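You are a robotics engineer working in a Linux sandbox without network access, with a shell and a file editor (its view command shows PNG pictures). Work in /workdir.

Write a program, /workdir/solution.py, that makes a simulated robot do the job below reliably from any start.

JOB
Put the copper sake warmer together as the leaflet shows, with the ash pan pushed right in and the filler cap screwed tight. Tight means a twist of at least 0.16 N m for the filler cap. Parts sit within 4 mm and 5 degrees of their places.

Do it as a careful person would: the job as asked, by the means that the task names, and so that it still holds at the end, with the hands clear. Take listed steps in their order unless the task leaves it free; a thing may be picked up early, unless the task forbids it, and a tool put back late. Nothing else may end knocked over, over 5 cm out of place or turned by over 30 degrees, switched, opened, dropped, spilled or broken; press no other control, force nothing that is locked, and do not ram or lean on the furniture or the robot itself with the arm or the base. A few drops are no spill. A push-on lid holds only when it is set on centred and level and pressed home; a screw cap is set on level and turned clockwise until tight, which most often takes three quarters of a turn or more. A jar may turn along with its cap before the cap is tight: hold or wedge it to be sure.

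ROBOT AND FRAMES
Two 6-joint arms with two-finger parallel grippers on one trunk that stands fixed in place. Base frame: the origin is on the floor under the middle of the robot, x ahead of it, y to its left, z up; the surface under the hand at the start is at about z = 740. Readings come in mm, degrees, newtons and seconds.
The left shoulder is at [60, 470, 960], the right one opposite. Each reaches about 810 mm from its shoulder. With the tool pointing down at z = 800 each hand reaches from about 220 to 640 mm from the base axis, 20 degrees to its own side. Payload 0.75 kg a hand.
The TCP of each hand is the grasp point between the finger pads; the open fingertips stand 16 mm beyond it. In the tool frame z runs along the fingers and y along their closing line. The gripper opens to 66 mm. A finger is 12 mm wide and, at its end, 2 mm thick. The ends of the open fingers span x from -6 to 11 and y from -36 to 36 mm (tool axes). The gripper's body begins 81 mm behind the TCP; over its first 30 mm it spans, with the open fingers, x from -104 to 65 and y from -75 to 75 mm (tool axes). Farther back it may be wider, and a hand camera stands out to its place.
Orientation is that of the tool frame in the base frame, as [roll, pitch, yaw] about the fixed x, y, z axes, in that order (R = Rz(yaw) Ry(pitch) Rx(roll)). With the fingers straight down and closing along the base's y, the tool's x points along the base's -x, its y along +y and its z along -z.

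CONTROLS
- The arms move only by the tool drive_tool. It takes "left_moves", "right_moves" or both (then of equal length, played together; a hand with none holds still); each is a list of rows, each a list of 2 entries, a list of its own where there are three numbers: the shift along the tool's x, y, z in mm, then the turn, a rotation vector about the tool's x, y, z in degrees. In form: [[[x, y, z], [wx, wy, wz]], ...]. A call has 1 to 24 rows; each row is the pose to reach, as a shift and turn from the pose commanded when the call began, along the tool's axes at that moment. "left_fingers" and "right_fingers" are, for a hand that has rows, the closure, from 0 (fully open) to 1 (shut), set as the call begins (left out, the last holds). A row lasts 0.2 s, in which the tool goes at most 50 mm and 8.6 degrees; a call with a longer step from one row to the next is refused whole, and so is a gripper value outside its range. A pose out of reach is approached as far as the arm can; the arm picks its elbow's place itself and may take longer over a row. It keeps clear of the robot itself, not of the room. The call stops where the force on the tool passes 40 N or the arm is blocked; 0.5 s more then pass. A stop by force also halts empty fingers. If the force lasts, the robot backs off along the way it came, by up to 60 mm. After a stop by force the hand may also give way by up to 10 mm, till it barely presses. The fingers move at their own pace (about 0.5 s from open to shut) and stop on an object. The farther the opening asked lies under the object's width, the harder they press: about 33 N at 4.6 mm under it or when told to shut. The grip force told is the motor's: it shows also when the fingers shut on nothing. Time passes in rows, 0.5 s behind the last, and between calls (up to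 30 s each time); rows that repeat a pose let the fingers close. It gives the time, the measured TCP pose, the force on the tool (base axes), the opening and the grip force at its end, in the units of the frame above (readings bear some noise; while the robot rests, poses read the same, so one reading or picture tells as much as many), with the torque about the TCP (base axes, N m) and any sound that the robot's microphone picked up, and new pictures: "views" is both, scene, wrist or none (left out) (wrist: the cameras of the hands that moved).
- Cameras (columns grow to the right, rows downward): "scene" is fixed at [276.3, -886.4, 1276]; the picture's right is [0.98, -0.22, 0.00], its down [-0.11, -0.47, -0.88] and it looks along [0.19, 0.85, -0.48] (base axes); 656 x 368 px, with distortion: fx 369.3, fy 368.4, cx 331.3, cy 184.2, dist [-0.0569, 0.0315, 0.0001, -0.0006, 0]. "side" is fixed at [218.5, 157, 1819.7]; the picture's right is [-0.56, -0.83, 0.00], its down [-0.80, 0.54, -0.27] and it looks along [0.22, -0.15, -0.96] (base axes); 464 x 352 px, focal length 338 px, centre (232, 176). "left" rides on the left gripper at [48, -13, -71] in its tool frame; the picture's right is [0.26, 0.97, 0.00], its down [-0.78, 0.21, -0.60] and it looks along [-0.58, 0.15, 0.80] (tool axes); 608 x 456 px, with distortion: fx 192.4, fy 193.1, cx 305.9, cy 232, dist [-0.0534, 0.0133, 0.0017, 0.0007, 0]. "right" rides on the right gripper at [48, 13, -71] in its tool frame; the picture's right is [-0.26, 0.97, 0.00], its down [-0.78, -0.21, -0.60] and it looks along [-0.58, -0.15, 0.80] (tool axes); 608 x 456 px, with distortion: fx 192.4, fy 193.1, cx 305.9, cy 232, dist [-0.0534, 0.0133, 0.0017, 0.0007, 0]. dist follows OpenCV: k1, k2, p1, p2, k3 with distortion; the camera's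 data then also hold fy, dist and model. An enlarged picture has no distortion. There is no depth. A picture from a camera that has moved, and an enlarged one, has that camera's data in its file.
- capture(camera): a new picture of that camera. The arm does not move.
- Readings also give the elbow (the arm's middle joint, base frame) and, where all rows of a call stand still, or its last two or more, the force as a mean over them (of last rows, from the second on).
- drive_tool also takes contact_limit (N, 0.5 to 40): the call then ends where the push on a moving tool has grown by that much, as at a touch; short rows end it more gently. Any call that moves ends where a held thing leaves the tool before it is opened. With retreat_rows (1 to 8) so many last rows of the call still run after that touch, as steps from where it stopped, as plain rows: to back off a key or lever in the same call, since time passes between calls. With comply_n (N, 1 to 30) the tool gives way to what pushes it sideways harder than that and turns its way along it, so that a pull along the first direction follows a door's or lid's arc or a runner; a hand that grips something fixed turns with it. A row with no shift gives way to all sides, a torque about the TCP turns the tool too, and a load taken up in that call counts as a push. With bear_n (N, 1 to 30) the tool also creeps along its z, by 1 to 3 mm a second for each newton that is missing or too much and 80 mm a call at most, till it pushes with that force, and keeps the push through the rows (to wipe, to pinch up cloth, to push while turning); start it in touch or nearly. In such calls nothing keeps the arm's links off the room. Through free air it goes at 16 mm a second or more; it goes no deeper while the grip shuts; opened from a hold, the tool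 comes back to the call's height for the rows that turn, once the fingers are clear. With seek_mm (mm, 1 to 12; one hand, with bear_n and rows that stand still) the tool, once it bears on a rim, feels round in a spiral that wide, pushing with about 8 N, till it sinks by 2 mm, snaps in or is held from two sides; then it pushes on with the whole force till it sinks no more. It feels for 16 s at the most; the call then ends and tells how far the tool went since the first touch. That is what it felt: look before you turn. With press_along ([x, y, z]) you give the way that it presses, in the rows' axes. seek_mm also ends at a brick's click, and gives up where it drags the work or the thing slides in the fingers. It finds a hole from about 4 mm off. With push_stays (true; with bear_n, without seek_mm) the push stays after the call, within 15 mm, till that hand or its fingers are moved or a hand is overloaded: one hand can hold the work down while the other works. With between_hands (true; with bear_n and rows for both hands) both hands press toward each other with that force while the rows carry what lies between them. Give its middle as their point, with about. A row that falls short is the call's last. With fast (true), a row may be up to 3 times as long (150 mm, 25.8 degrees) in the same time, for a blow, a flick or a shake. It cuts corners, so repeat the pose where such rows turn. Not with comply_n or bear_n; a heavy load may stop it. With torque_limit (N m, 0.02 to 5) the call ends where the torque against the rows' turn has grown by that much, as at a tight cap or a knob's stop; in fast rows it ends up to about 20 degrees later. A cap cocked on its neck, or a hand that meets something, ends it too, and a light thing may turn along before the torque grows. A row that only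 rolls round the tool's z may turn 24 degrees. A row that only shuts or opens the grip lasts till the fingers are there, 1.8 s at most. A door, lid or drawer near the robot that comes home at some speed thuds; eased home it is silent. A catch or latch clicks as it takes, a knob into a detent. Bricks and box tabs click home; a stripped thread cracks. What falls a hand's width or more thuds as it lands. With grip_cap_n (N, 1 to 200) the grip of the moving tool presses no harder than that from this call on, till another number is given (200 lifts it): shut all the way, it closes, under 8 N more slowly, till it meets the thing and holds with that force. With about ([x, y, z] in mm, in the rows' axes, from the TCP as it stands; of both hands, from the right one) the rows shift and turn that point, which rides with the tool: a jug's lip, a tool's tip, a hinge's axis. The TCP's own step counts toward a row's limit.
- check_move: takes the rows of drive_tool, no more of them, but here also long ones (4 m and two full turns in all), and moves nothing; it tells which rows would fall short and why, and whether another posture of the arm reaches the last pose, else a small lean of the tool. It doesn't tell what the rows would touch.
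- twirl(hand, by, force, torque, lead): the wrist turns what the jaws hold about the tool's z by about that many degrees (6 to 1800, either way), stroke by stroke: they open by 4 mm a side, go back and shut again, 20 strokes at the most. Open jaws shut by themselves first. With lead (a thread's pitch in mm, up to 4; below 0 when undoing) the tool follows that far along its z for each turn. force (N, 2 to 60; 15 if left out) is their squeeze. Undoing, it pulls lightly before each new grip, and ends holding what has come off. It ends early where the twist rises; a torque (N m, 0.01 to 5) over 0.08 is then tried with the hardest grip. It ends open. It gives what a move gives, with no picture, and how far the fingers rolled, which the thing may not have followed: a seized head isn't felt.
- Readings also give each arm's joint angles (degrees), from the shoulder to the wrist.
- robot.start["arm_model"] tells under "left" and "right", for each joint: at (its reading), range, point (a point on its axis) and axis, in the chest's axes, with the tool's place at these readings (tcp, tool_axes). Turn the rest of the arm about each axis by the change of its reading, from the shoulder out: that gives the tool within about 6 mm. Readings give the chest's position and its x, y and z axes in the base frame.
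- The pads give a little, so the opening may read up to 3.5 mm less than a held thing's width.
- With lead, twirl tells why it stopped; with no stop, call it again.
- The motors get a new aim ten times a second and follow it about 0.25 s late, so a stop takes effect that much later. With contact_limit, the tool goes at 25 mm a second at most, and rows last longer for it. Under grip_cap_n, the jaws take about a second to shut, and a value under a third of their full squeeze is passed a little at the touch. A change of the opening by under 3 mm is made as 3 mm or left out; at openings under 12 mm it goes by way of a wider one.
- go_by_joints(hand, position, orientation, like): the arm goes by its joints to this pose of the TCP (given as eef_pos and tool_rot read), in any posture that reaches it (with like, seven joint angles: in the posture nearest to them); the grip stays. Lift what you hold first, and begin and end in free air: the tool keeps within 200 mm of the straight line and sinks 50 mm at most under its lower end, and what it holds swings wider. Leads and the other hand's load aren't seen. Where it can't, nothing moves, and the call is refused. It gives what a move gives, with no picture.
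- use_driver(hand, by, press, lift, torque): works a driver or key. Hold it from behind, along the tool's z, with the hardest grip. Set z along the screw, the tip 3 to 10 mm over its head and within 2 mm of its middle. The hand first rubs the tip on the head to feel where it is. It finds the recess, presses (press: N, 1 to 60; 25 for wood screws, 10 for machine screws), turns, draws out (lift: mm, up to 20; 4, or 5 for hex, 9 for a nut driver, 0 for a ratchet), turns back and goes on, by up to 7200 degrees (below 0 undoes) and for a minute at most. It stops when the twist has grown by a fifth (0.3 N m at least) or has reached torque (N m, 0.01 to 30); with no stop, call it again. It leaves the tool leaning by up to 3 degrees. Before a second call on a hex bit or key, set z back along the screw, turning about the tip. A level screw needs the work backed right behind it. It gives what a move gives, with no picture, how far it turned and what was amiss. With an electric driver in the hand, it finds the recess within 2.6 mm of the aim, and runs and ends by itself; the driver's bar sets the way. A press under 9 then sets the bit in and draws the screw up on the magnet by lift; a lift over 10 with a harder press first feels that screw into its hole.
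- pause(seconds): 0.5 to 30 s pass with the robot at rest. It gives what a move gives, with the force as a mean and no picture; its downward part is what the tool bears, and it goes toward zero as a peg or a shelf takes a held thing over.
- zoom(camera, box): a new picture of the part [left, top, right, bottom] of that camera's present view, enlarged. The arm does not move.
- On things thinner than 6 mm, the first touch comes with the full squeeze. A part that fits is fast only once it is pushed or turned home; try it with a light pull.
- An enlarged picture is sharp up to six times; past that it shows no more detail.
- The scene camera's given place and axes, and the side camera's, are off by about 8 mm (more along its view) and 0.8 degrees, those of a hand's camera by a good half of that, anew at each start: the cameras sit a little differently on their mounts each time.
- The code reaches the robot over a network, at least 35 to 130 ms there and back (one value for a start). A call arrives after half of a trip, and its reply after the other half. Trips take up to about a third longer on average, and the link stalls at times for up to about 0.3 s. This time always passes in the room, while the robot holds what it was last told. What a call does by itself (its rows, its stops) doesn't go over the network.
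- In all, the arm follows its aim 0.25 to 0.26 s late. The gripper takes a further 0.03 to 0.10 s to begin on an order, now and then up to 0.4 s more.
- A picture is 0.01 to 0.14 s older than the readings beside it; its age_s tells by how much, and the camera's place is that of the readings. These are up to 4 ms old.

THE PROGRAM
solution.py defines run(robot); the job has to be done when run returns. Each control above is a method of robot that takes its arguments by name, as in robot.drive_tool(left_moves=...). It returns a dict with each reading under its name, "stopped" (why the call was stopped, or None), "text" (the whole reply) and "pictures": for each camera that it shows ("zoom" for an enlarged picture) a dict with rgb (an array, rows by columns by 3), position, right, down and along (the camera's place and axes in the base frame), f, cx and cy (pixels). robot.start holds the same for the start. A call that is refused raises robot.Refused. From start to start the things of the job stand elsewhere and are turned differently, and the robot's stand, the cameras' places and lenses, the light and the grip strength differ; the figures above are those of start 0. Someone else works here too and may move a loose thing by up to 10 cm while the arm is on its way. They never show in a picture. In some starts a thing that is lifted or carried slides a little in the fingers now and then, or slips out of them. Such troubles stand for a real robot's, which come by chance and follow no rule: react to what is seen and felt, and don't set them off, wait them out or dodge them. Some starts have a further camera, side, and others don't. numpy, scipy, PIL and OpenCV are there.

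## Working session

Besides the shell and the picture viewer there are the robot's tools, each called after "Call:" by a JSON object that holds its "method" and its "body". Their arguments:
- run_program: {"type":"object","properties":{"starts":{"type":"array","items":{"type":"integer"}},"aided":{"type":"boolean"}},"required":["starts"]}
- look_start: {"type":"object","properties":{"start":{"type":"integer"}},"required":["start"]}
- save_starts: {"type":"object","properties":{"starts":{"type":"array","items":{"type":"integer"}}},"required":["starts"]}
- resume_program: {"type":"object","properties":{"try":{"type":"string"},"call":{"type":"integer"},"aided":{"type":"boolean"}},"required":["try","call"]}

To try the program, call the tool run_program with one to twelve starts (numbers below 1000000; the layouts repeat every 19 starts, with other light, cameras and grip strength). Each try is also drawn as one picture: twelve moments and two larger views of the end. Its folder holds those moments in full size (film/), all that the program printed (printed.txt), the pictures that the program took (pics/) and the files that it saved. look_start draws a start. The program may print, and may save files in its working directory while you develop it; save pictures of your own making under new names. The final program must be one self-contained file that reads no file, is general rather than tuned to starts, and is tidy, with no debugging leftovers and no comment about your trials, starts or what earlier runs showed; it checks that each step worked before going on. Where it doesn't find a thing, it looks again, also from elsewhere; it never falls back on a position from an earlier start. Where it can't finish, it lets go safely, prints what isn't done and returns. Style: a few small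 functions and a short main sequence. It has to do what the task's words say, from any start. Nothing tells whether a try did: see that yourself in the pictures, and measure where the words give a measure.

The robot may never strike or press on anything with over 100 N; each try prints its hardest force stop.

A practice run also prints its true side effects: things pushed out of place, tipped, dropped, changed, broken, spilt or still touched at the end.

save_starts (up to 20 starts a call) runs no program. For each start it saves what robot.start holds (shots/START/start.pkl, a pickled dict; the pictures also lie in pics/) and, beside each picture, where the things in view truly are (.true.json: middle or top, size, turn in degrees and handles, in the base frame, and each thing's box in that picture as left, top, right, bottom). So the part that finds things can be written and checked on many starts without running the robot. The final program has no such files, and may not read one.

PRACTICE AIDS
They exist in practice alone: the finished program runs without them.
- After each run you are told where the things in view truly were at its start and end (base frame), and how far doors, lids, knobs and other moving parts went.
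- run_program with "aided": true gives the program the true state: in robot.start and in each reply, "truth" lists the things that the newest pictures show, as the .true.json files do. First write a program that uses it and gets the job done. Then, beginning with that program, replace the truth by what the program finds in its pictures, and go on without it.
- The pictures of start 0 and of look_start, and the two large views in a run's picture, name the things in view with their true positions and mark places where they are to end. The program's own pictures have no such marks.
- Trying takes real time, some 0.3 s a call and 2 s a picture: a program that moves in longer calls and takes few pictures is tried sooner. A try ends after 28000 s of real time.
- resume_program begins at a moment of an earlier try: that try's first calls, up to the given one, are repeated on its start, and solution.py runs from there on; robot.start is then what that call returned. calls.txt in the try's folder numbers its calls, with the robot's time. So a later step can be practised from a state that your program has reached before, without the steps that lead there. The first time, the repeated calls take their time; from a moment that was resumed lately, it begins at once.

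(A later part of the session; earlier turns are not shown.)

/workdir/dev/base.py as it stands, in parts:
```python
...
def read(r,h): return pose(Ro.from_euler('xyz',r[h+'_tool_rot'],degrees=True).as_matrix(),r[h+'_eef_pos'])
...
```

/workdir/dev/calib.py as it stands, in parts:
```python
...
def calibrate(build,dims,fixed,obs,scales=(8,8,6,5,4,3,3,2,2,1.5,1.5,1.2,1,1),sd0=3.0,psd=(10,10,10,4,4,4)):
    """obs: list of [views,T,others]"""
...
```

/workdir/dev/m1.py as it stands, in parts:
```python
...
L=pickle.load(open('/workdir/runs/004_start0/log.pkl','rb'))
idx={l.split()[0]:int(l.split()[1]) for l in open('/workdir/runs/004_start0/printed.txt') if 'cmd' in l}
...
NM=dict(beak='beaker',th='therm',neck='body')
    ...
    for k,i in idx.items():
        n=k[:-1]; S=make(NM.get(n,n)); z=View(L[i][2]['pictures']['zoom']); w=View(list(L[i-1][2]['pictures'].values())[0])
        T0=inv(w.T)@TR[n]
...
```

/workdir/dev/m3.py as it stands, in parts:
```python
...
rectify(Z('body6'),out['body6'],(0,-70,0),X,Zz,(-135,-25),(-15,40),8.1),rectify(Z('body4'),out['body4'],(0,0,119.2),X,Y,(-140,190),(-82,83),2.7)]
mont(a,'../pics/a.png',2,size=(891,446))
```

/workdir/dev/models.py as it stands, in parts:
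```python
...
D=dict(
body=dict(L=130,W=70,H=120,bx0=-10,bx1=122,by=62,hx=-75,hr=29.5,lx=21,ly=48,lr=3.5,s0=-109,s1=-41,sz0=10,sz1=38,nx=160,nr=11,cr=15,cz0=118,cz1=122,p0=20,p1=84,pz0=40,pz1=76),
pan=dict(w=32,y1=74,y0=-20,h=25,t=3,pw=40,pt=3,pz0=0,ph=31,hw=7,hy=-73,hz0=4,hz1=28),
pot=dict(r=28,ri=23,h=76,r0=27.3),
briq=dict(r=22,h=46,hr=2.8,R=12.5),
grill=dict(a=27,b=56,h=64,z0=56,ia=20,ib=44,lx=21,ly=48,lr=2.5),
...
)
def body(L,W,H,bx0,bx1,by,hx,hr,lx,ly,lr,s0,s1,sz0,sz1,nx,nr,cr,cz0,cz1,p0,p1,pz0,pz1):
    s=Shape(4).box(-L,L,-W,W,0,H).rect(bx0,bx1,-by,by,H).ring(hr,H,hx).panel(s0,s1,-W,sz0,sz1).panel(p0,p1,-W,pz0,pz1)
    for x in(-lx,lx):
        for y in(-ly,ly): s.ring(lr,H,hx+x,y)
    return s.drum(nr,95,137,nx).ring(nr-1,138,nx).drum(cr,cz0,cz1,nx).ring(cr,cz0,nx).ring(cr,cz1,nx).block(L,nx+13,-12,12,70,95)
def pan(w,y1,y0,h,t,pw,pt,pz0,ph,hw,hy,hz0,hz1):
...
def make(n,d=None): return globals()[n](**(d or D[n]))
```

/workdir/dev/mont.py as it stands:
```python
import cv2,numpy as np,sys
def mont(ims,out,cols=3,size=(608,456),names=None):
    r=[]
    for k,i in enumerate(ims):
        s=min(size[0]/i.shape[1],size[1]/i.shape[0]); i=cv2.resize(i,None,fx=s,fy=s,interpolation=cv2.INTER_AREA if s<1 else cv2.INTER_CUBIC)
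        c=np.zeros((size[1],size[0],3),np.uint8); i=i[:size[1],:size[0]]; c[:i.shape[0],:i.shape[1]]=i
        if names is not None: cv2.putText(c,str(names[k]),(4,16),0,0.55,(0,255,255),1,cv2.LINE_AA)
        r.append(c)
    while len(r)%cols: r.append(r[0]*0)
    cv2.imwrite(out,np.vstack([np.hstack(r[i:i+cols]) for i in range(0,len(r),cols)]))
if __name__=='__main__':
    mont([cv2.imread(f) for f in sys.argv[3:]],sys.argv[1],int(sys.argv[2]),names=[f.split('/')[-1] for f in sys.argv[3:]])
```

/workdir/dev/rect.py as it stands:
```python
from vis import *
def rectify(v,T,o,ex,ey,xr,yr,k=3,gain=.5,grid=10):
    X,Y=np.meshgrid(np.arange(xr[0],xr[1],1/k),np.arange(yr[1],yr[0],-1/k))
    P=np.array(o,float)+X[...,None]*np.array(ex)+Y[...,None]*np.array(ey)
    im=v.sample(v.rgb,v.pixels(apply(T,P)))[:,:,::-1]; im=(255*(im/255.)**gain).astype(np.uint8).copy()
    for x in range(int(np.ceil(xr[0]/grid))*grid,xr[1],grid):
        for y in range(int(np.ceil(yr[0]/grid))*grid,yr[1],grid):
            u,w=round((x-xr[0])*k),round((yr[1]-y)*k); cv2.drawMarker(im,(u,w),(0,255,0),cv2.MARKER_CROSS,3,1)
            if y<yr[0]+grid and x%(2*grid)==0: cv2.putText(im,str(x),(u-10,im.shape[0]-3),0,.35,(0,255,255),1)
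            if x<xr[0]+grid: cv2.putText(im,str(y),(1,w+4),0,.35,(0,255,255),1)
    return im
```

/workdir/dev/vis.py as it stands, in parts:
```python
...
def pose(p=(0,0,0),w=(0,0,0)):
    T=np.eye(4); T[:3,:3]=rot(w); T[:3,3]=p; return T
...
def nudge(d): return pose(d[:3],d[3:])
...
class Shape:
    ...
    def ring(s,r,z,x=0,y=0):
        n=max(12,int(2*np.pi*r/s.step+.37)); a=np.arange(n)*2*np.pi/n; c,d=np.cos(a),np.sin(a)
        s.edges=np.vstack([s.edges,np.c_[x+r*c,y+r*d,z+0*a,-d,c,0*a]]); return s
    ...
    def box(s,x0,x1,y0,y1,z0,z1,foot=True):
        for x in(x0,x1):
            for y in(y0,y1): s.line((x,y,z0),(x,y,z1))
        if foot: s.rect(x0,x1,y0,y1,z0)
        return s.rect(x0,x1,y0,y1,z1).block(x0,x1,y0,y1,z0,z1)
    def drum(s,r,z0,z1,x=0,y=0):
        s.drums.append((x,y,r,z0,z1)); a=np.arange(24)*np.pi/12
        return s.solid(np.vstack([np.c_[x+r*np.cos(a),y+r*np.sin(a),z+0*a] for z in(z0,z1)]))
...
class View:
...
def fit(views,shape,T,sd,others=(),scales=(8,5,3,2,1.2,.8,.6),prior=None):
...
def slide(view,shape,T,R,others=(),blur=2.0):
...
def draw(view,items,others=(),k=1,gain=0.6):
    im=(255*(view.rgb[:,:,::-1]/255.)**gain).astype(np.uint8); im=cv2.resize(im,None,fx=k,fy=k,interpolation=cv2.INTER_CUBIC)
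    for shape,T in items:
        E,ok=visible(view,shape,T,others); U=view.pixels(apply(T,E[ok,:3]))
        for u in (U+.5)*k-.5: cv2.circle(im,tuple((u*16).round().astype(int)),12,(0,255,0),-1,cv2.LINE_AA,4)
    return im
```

View /workdir/pics/a.png

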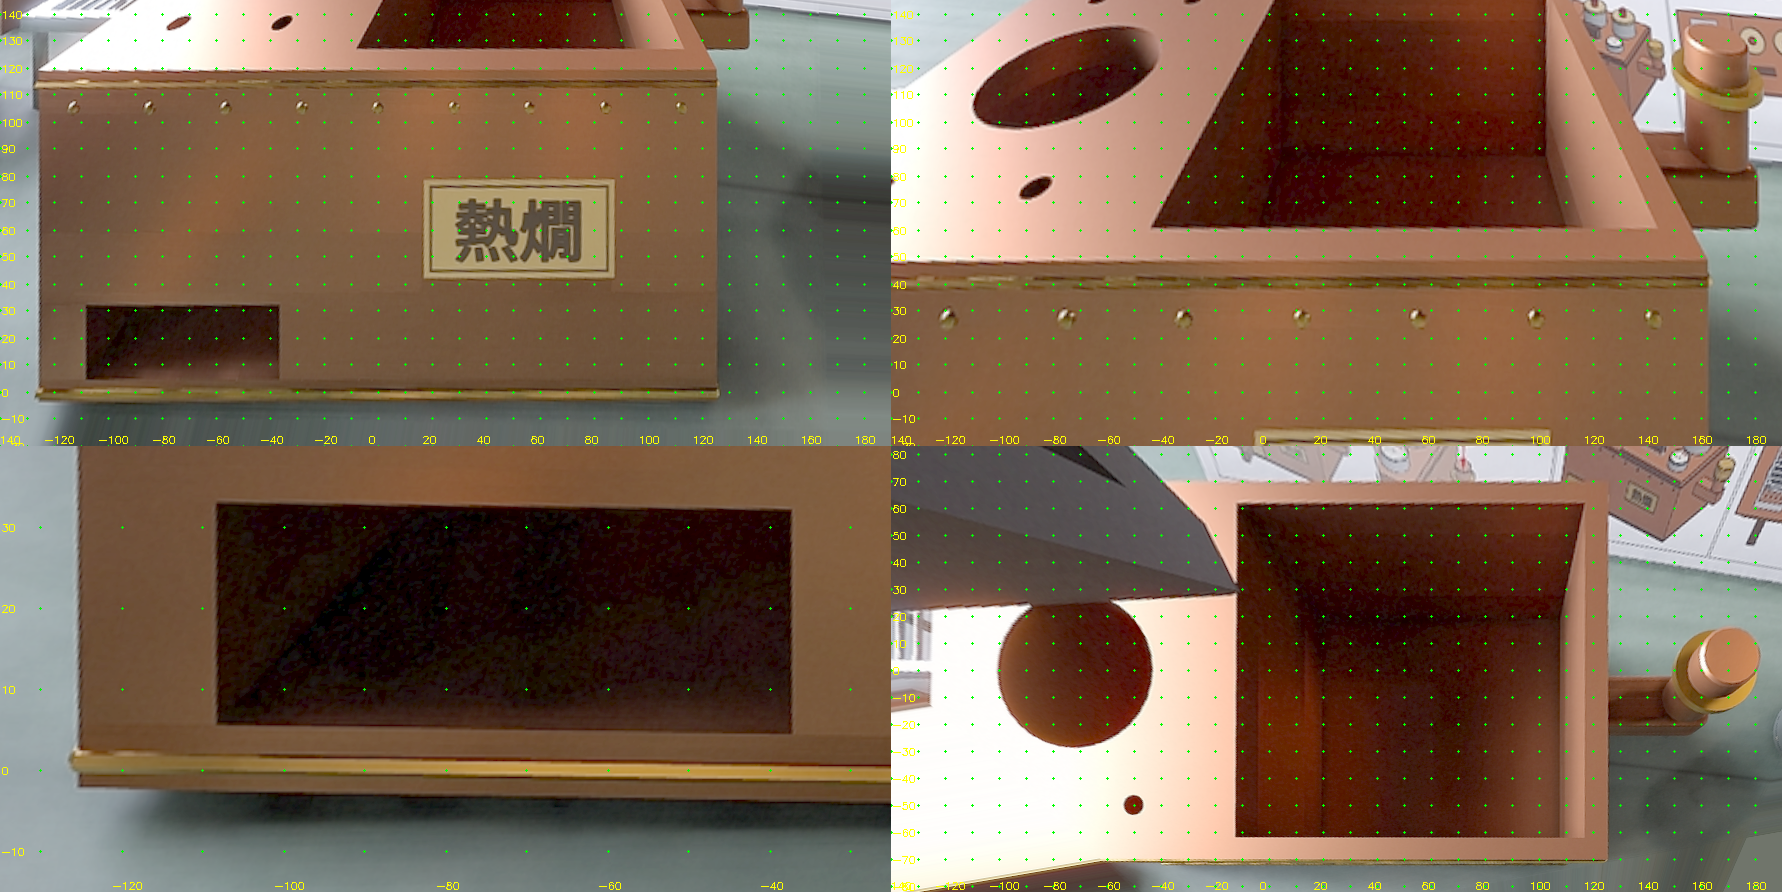

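```bash
cd /workdir/dev; python3 - <<'E'
import re
s=open('models.py').read()
a=s.index('D=dict('); b=s.index('def body')
s=s[:a]+'''D=dict(
body=dict(L=125,W=70,H=122,bx0=-12.5,bx1=116.6,by=62,hx=-72,hr=28.7,lx=22,ly=50,lr=3.5,s0=-108,s1=-37,sz0=8,sz1=35,nx=164,nr=11.5,cr=16,cz0=117,cz1=121,p0=18,p1=88,pz0=45,pz1=82,nz=137),
pan=dict(w=34.5,y1=73.5,y0=-23,h=25,t=3,pw=40,pt=3,pz0=0,ph=31,hw=6.5,hy=-73.5,hz0=3,hz1=27),
pot=dict(r=28,ri=23.2,h=76,r0=27.3),
briq=dict(r=22,h=46,hr=2.8,R=12.5),
grill=dict(a=27,b=56,h=64,z0=54,ia=19,ib=44,lx=22,ly=50,lr=2.75),
cover=dict(a=69,b=66.5,z0=7,z1=10.7,x1=-32.5,x2=32.5,hy=24,hr=24.6,tx=37,ty=-35.3,tr=3,k0=-43,k1=-1,ky0=-35.5,ky1=-22,kh=34),
beaker=dict(r=24,ri=20.5,h=116),
lid=dict(r=25,z0=7,z1=11,rt=23,zt=13,kr=7,kz=27,kt=6,h=29),
cap=dict(r=15.5,zt=16.5,rt=13.5,h=18.5),
therm=dict(r=18,z0=69,z1=82,rt=16,h=84,sr=2.2),
)
'''+s[b:]
s=s.replace('p0,p1,pz0,pz1):','p0,p1,pz0,pz1,nz):').replace('box(-L,L,-W,W,0,H)','box(-L,L,-W,W,0,H,False)').replace('s.drum(nr,95,137,nx).ring(nr-1,138,nx)','s.drum(nr,cz1,nz-1,nx).ring(nr-1,nz,nx)')
open('models.py','w').write(s)
E
cat > m4.py <<'E'
from m1 import *
from calib import calibrate
from rect import *
out=pickle.load(open('m2.pkl','rb')); o1=pickle.load(open('m1.pkl','rb'))
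FIX=dict(body=['W'],pan=['pw','pz0','y1'],pot=['r'],briq=['r'],grill=['b'],cover=['a','kh'],beaker=['r'],lid=['r','h'],cap=['rt'],therm=['r','h'])
ims=[];names=[]
rng=np.random.default_rng(0)
for n in D:
    ks=[k for k in idx if NM.get(k[:-1],k[:-1])==n]
    obs=[]
    for k in ks:
        i=idx[k]; z=View(L[i][2]['pictures']['zoom'])
        best=None; S=make(n)
        T0=out[k]@(pose((0,0,-3)) if n=='body' else np.eye(4))
        for tr in range(30):
            T=slide(z,S,(best[1] if tr>15 else T0)@nudge(rng.normal(size=6)*[3,3,3,1.5,1.5,2]*(tr>0)*(1 if tr<15 else .4)),40)
            T,f=fit([z],S,T,[10,10,10,4,4,4],scales=(5,4,3,3,2,2,1.5,1))
            if best is None or f['score']>best[0]: best=f['score'],T
        obs.append([[z],best[1],()])
    print(n,end=': '); d=calibrate(globals()[n],D[n],FIX[n],obs,scales=(2.5,2,2,2,1.5,1.5,1.5,1.2,1,1,1,1),sd0=1)
    for k,o in zip(ks,obs): ims.append(draw(o[0][0],[(make(n,d),o[1])])); names.append(k); out[k]=o[1]
pickle.dump(out,open('/workdir/dev/m4.pkl','wb'))
sel=['neck1','pan1','pan2','pan3','grill1','grill2','grill3','cover2','cover3','pot2','briq1','th1']
mont([ims[names.index(k)] for k in sel],'../pics/a.png',3,names=sel)
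E
python3 m4.py
```

```text
body: L=125.29(0.09) H=121.96(0.36) bx0=-12.47(0.09) bx1=116.72(0.11) by=61.71(0.04) hx=-71.96(0.09) hr=28.71(0.05) lx=22.00(0.07) ly=49.97(0.06) lr=3.47(0.04) s0=-107.93(0.13) s1=-36.81(0.15) sz0=7.91(0.39) sz1=35.18(0.37) nx=165.02(0.12) nr=10.61(0.06) cr=14.77(0.07) cz0=117.75(0.39) cz1=121.96(0.38) p0=18.58(0.20) p1=87.09(0.14) pz0=45.36(0.38) pz1=81.53(0.38) nz=135.35(0.38) [0.7 0.8 0.9 0.5 0.8 0.9 1. ]
pan: w=35.22(0.07) y0=-22.56(0.23) h=24.79(0.13) t=3.14(0.04) pt=2.86(0.04) ph=31.05(0.15) hw=6.60(0.04) hy=-73.00(0.33) hz0=3.36(0.22) hz1=28.31(0.18) [0.8 0.7 0.7]
pot: ri=23.22(0.04) h=76.00(0.99) r0=27.30(1.00) [0.8 0.8]
briq: h=43.75(0.35) hr=2.87(0.06) R=12.50(1.00) [0.8]
grill: a=27.01(0.05) h=63.66(0.15) z0=53.69(0.15) ia=19.10(0.05) ib=45.05(0.05) lx=22.03(0.05) ly=49.98(0.05) lr=2.75(0.02) [0.6 0.7 0.7]
cover: b=66.85(0.06) z0=8.11(0.14) z1=11.10(0.13) x1=-32.95(0.08) x2=33.01(0.07) hy=23.95(0.06) hr=24.82(0.04) tx=36.07(0.12) ty=-36.91(0.12) tr=3.06(0.08) k0=-42.95(0.11) k1=-2.07(0.15) ky0=-35.57(0.09) ky1=-22.11(0.09) [0.9 0.9 0.9]
beaker: ri=20.98(0.04) h=114.45(0.38) [0.9 0.8]
lid: z0=7.03(0.09) z1=11.07(0.07) rt=22.95(0.03) zt=13.02(0.07) kr=6.99(0.04) kz=27.00(1.00) kt=5.96(0.05) [0.9]
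cap: r=15.46(0.03) zt=15.78(0.13) h=17.81(0.13) [0.8]
therm: z0=69.71(0.10) z1=82.64(0.06) rt=16.13(0.03) sr=2.18(0.08) [0.9 0.8]
```

View /workdir/pics/a.png

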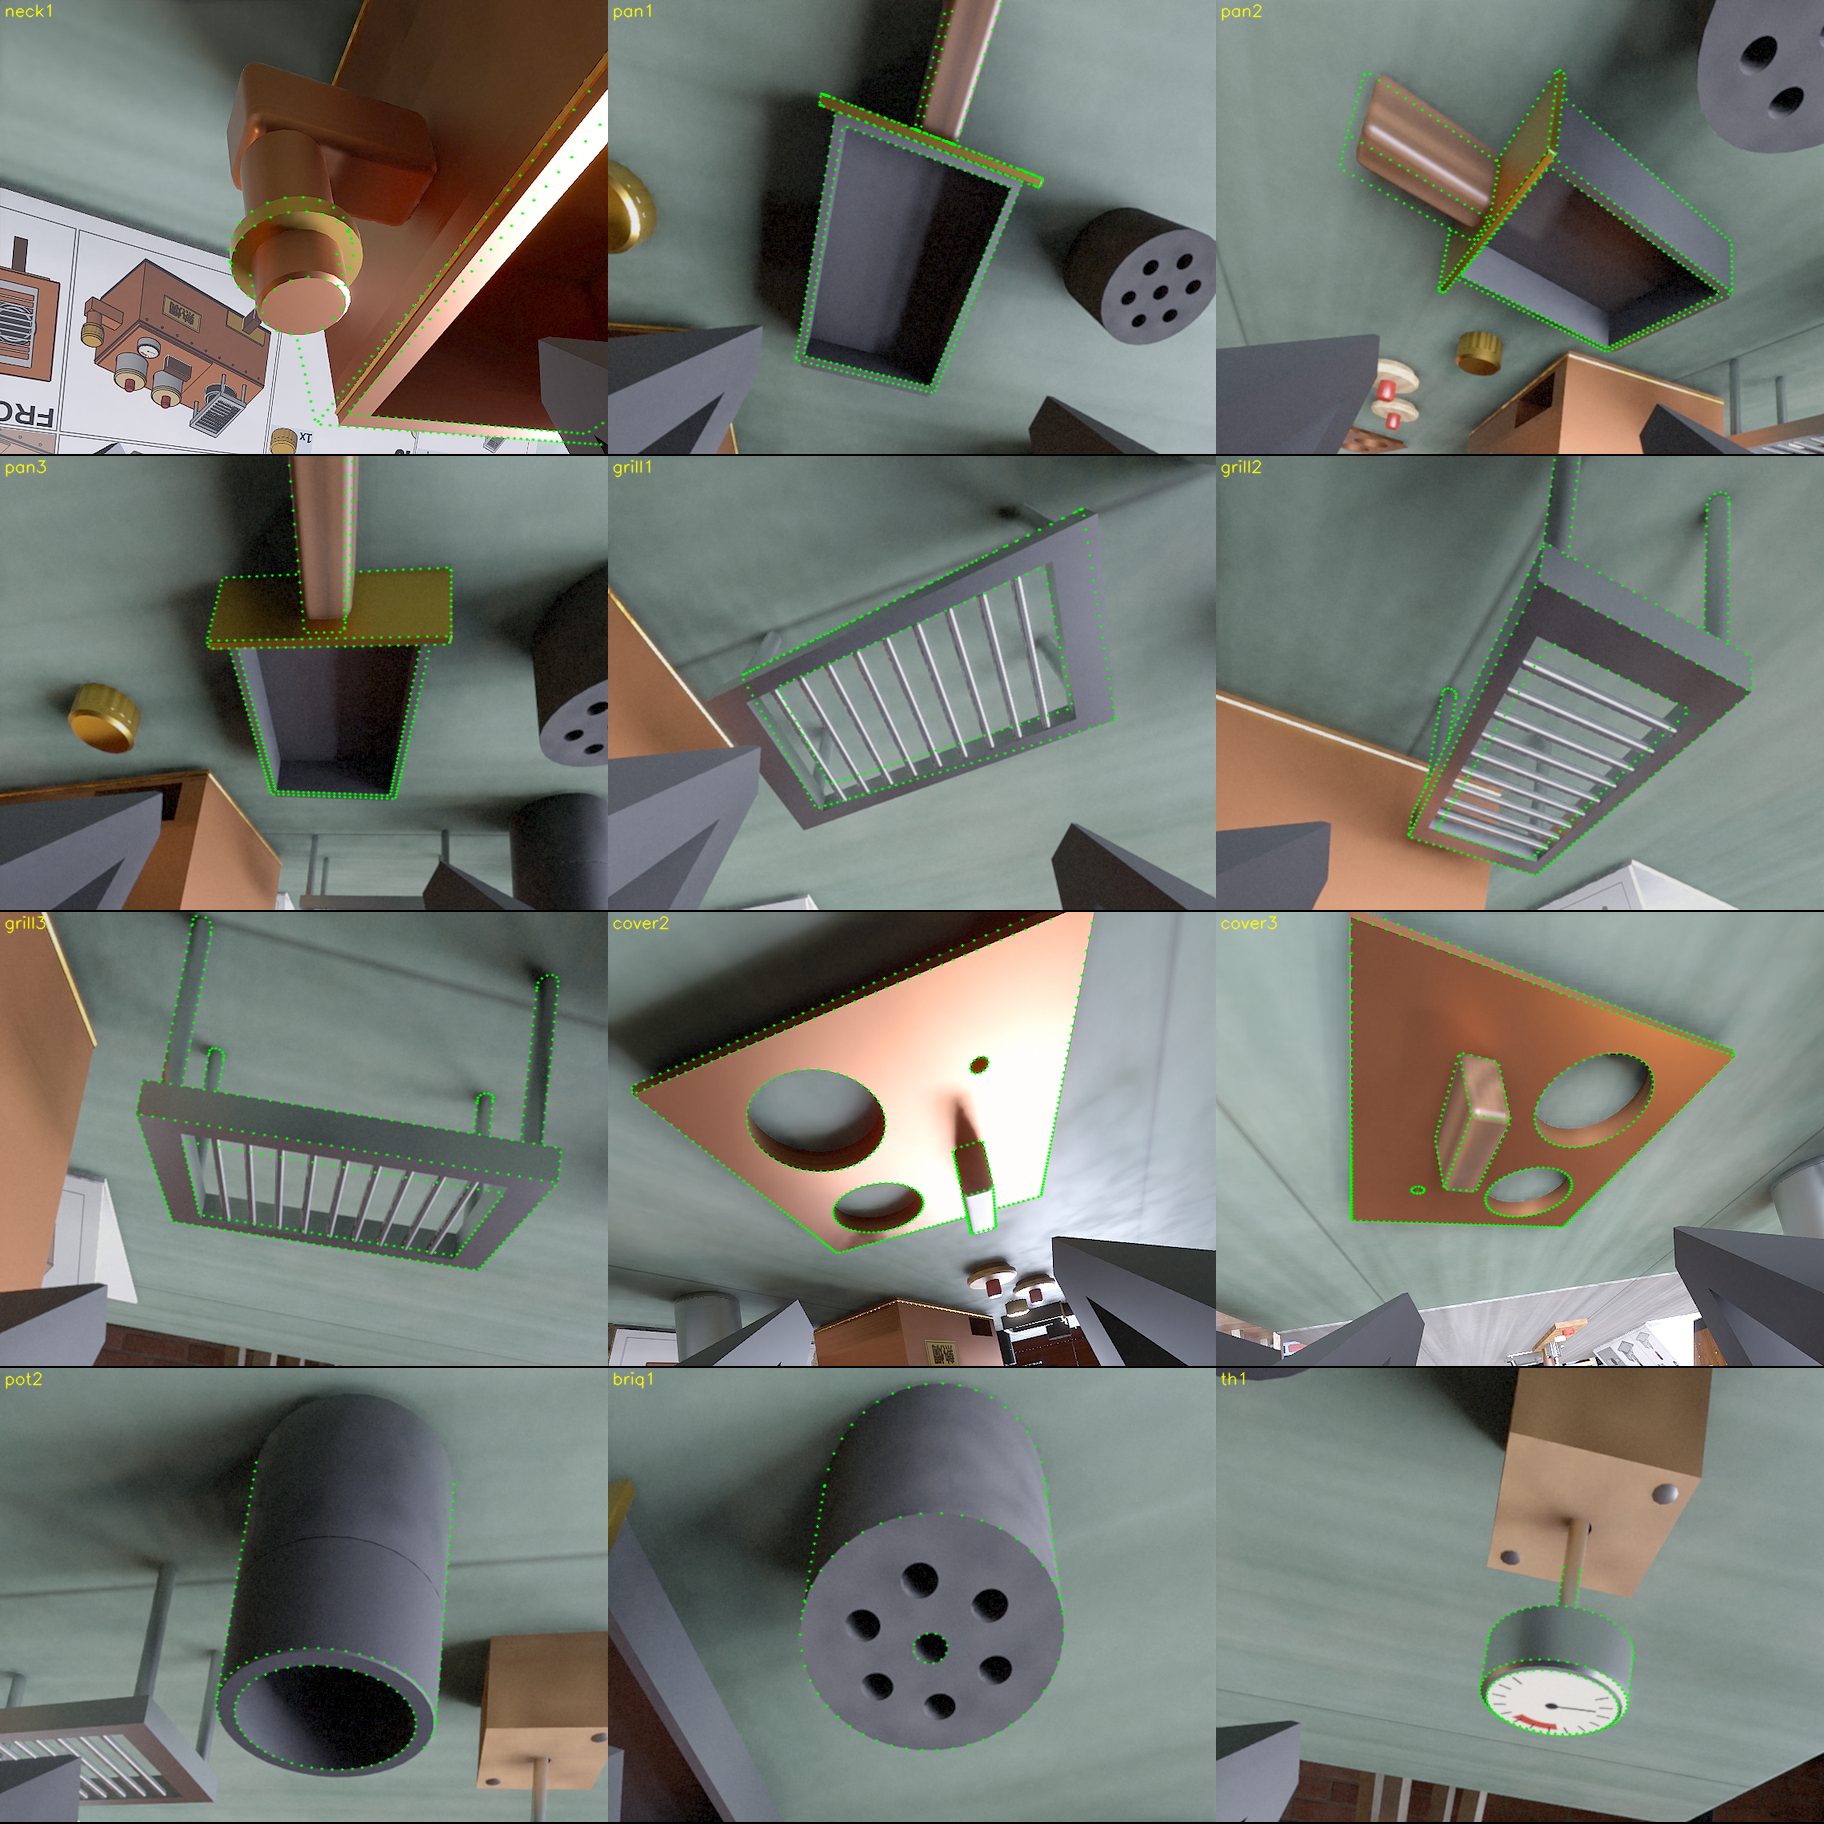

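```bash
cd /workdir; ls; ls dev runs; wc -l dev/*.py; cat dev/base.py
```

```text
dev
pics
runs
shots
solution.py
start0
truth19.pkl
dev:
__pycache__
base.py
calib.py
m1.pkl
m1.py
m2.pkl
m2.py
m3.py
m4.pkl
m4.py
models.py
mont.py
rect.py
vis.py

runs:
002_start0
003_start0
004_start0
005_start0
006_start0
   73 dev/base.py
   40 dev/calib.py
   22 dev/m1.py
   27 dev/m2.py
    8 dev/m3.py
   24 dev/m4.py
   34 dev/models.py
   12 dev/mont.py
   11 dev/rect.py
  133 dev/vis.py
  384 total
import numpy as np, cv2, pickle, time
from scipy.spatial.transform import Rotation as Ro
np.set_printoptions(precision=1,suppress=True,linewidth=200)
def rot(v): return Ro.from_rotvec(np.radians(v)).as_matrix()
def rotvec(R): return np.degrees(Ro.from_matrix(R).as_rotvec())
def pose(R,p):
    T=np.eye(4); T[:3,:3]=R; T[:3,3]=p; return T
DOWN=np.diag([-1.,1,-1])
def tool(p,yaw=0,tilt=0,spin=0):
    return pose(rot([0,0,yaw])@rot([0,-tilt,0])@DOWN@rot([0,0,spin]),p)
def read(r,h): return pose(Ro.from_euler('xyz',r[h+'_tool_rot'],degrees=True).as_matrix(),r[h+'_eef_pos'])
class Rec:
    def __init__(s,robot):
        s.r=robot; s.log=[('start',{},robot.start)]; s.start=robot.start; s.Refused=robot.Refused
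        s.last=robot.start
        s.cmd={h:read(robot.start,h) for h in('left','right')}
    def call(s,name,**k):
        t=time.time()
        r=getattr(s.r,name)(**k)
        s.log.append((name,k,r,{h:T.copy() for h,T in s.cmd.items()},time.time()-t))
        if 'left_eef_pos' in r: s.last=r
        return r
    def move(s,h,T,step=40,hold=0,**k):
        while True:
            C=s.cmd[h]; D=np.linalg.inv(C)@T; w=rotvec(D[:3,:3]); d=D[:3,3]
            n=max(1,int(np.ceil(max(np.linalg.norm(d)/step,np.linalg.norm(w)/8))))
            m=min(n,24-hold)
            rows=[[list(d*i/n),list(w*i/n)] for i in range(1,m+1)]
            if m==n: rows+=[rows[-1]]*hold
            s.cmd[h]=C@pose(rot(w*m/n),d*m/n)
            r=s.call('drive_tool',**{h+'_moves':rows},**k)
            if m==n or r['stopped']: return r
    def err(s,h):
        M=read(s.last,h); C=s.cmd[h]
        return f"{h} cmd {C[:3,3]} lag {M[:3,3]-C[:3,3]} rot {rotvec(M[:3,:3]@C[:3,:3].T)} F {np.array(s.last[h+'_wrist_force'])} q {np.array(s.last[h+'_joint angles'])} w {s.last[h+'_width']} st {s.last['stopped']}"
    def save(s): pickle.dump(s.log,open('log.pkl','wb'))
def project(p,X):
    A=np.array([p['right'],p['down'],p['along']]); c=(np.atleast_2d(X)-p['position'])@A.T
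    x,y=c[:,0]/c[:,2],c[:,1]/c[:,2]
    if 'dist' in p:
        k1,k2,p1,p2,k3=p['dist']; r=x*x+y*y; g=1+k1*r+k2*r*r
        x,y=x*g+2*p1*x*y+p2*(r+2*x*x),y*g+p1*(r+2*y*y)+2*p2*x*y
    return np.c_[p['f']*x+p['cx'],p.get('fy',p['f'])*y+p['cy']]
def aim(target,d,yaw=0,tilt=0,spin=0,x=15):
    T=tool([0,0,0],yaw,tilt,spin); T[:3,3]=np.array(target)-T[:3,:3]@[x,0,d]; return T
def shoot(R,h,target,rad,name):
    p=R.call('capture',camera=h)['pictures'][h]
    u=project(p,target)[0]; s=max(52,p['f']*rad/np.linalg.norm(np.array(target)-p['position'])*1.5)
    box=[max(0,u[0]-s),max(0,u[1]-s*.75),min(608,u[0]+s),min(456,u[1]+s*.75)]
    z=R.call('zoom',camera=h,box=[int(b) for b in box])['pictures']['zoom']
    cv2.imwrite(name+'.png',z['rgb'][:,:,::-1]); print(name,len(R.log)-1,R.err(h))
class Kin:
    def __init__(s,start,h):
        m=start['arm_model'][h]; k=[0,1,3,4,5,6]; s.k=k
        s.at=np.array(m['at'])[k]; s.pt=np.array(m['point'])[k]+[0,0,960]; s.ax=np.array(m['axis'])[k]; s.ax/=np.linalg.norm(s.ax,axis=1)[:,None]
        s.range=np.array(m['range'])[k]
        u,_,vt=np.linalg.svd(np.array(m['tool_axes']).T); s.T0=pose(u@vt,np.array(m['tcp'])+[0,0,960])
    def fk(s,q,jac=False):
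        T=np.eye(4); A=[];P=[]
        for a,p,d in zip(s.ax,s.pt,q-s.at):
            A.append(T[:3,:3]@a); P.append(T[:3,:3]@p+T[:3,3]); R=rot(a*d); T=T@pose(R,p-R@p)
        T=T@s.T0
        if not jac: return T
        A=np.array(A);P=np.array(P)
        return T,np.vstack([np.cross(A,T[:3,3]-P).T,A.T])
    def ik(s,T,q):
        q=np.array(q,float)
        for i in range(30):
            F,J=s.fk(q,True); e=np.r_[T[:3,3]-F[:3,3],np.radians(rotvec(T[:3,:3]@F[:3,:3].T))*200]
            J=J*np.array([1,1,1,200,200,200])[:,None]
            d=np.degrees(np.linalg.solve(J.T@J+np.eye(6)*1,J.T@e)); q+=d*min(1,20/max(1e-9,abs(d).max()))
            if abs(d).max()<1e-4: break
        return q
```

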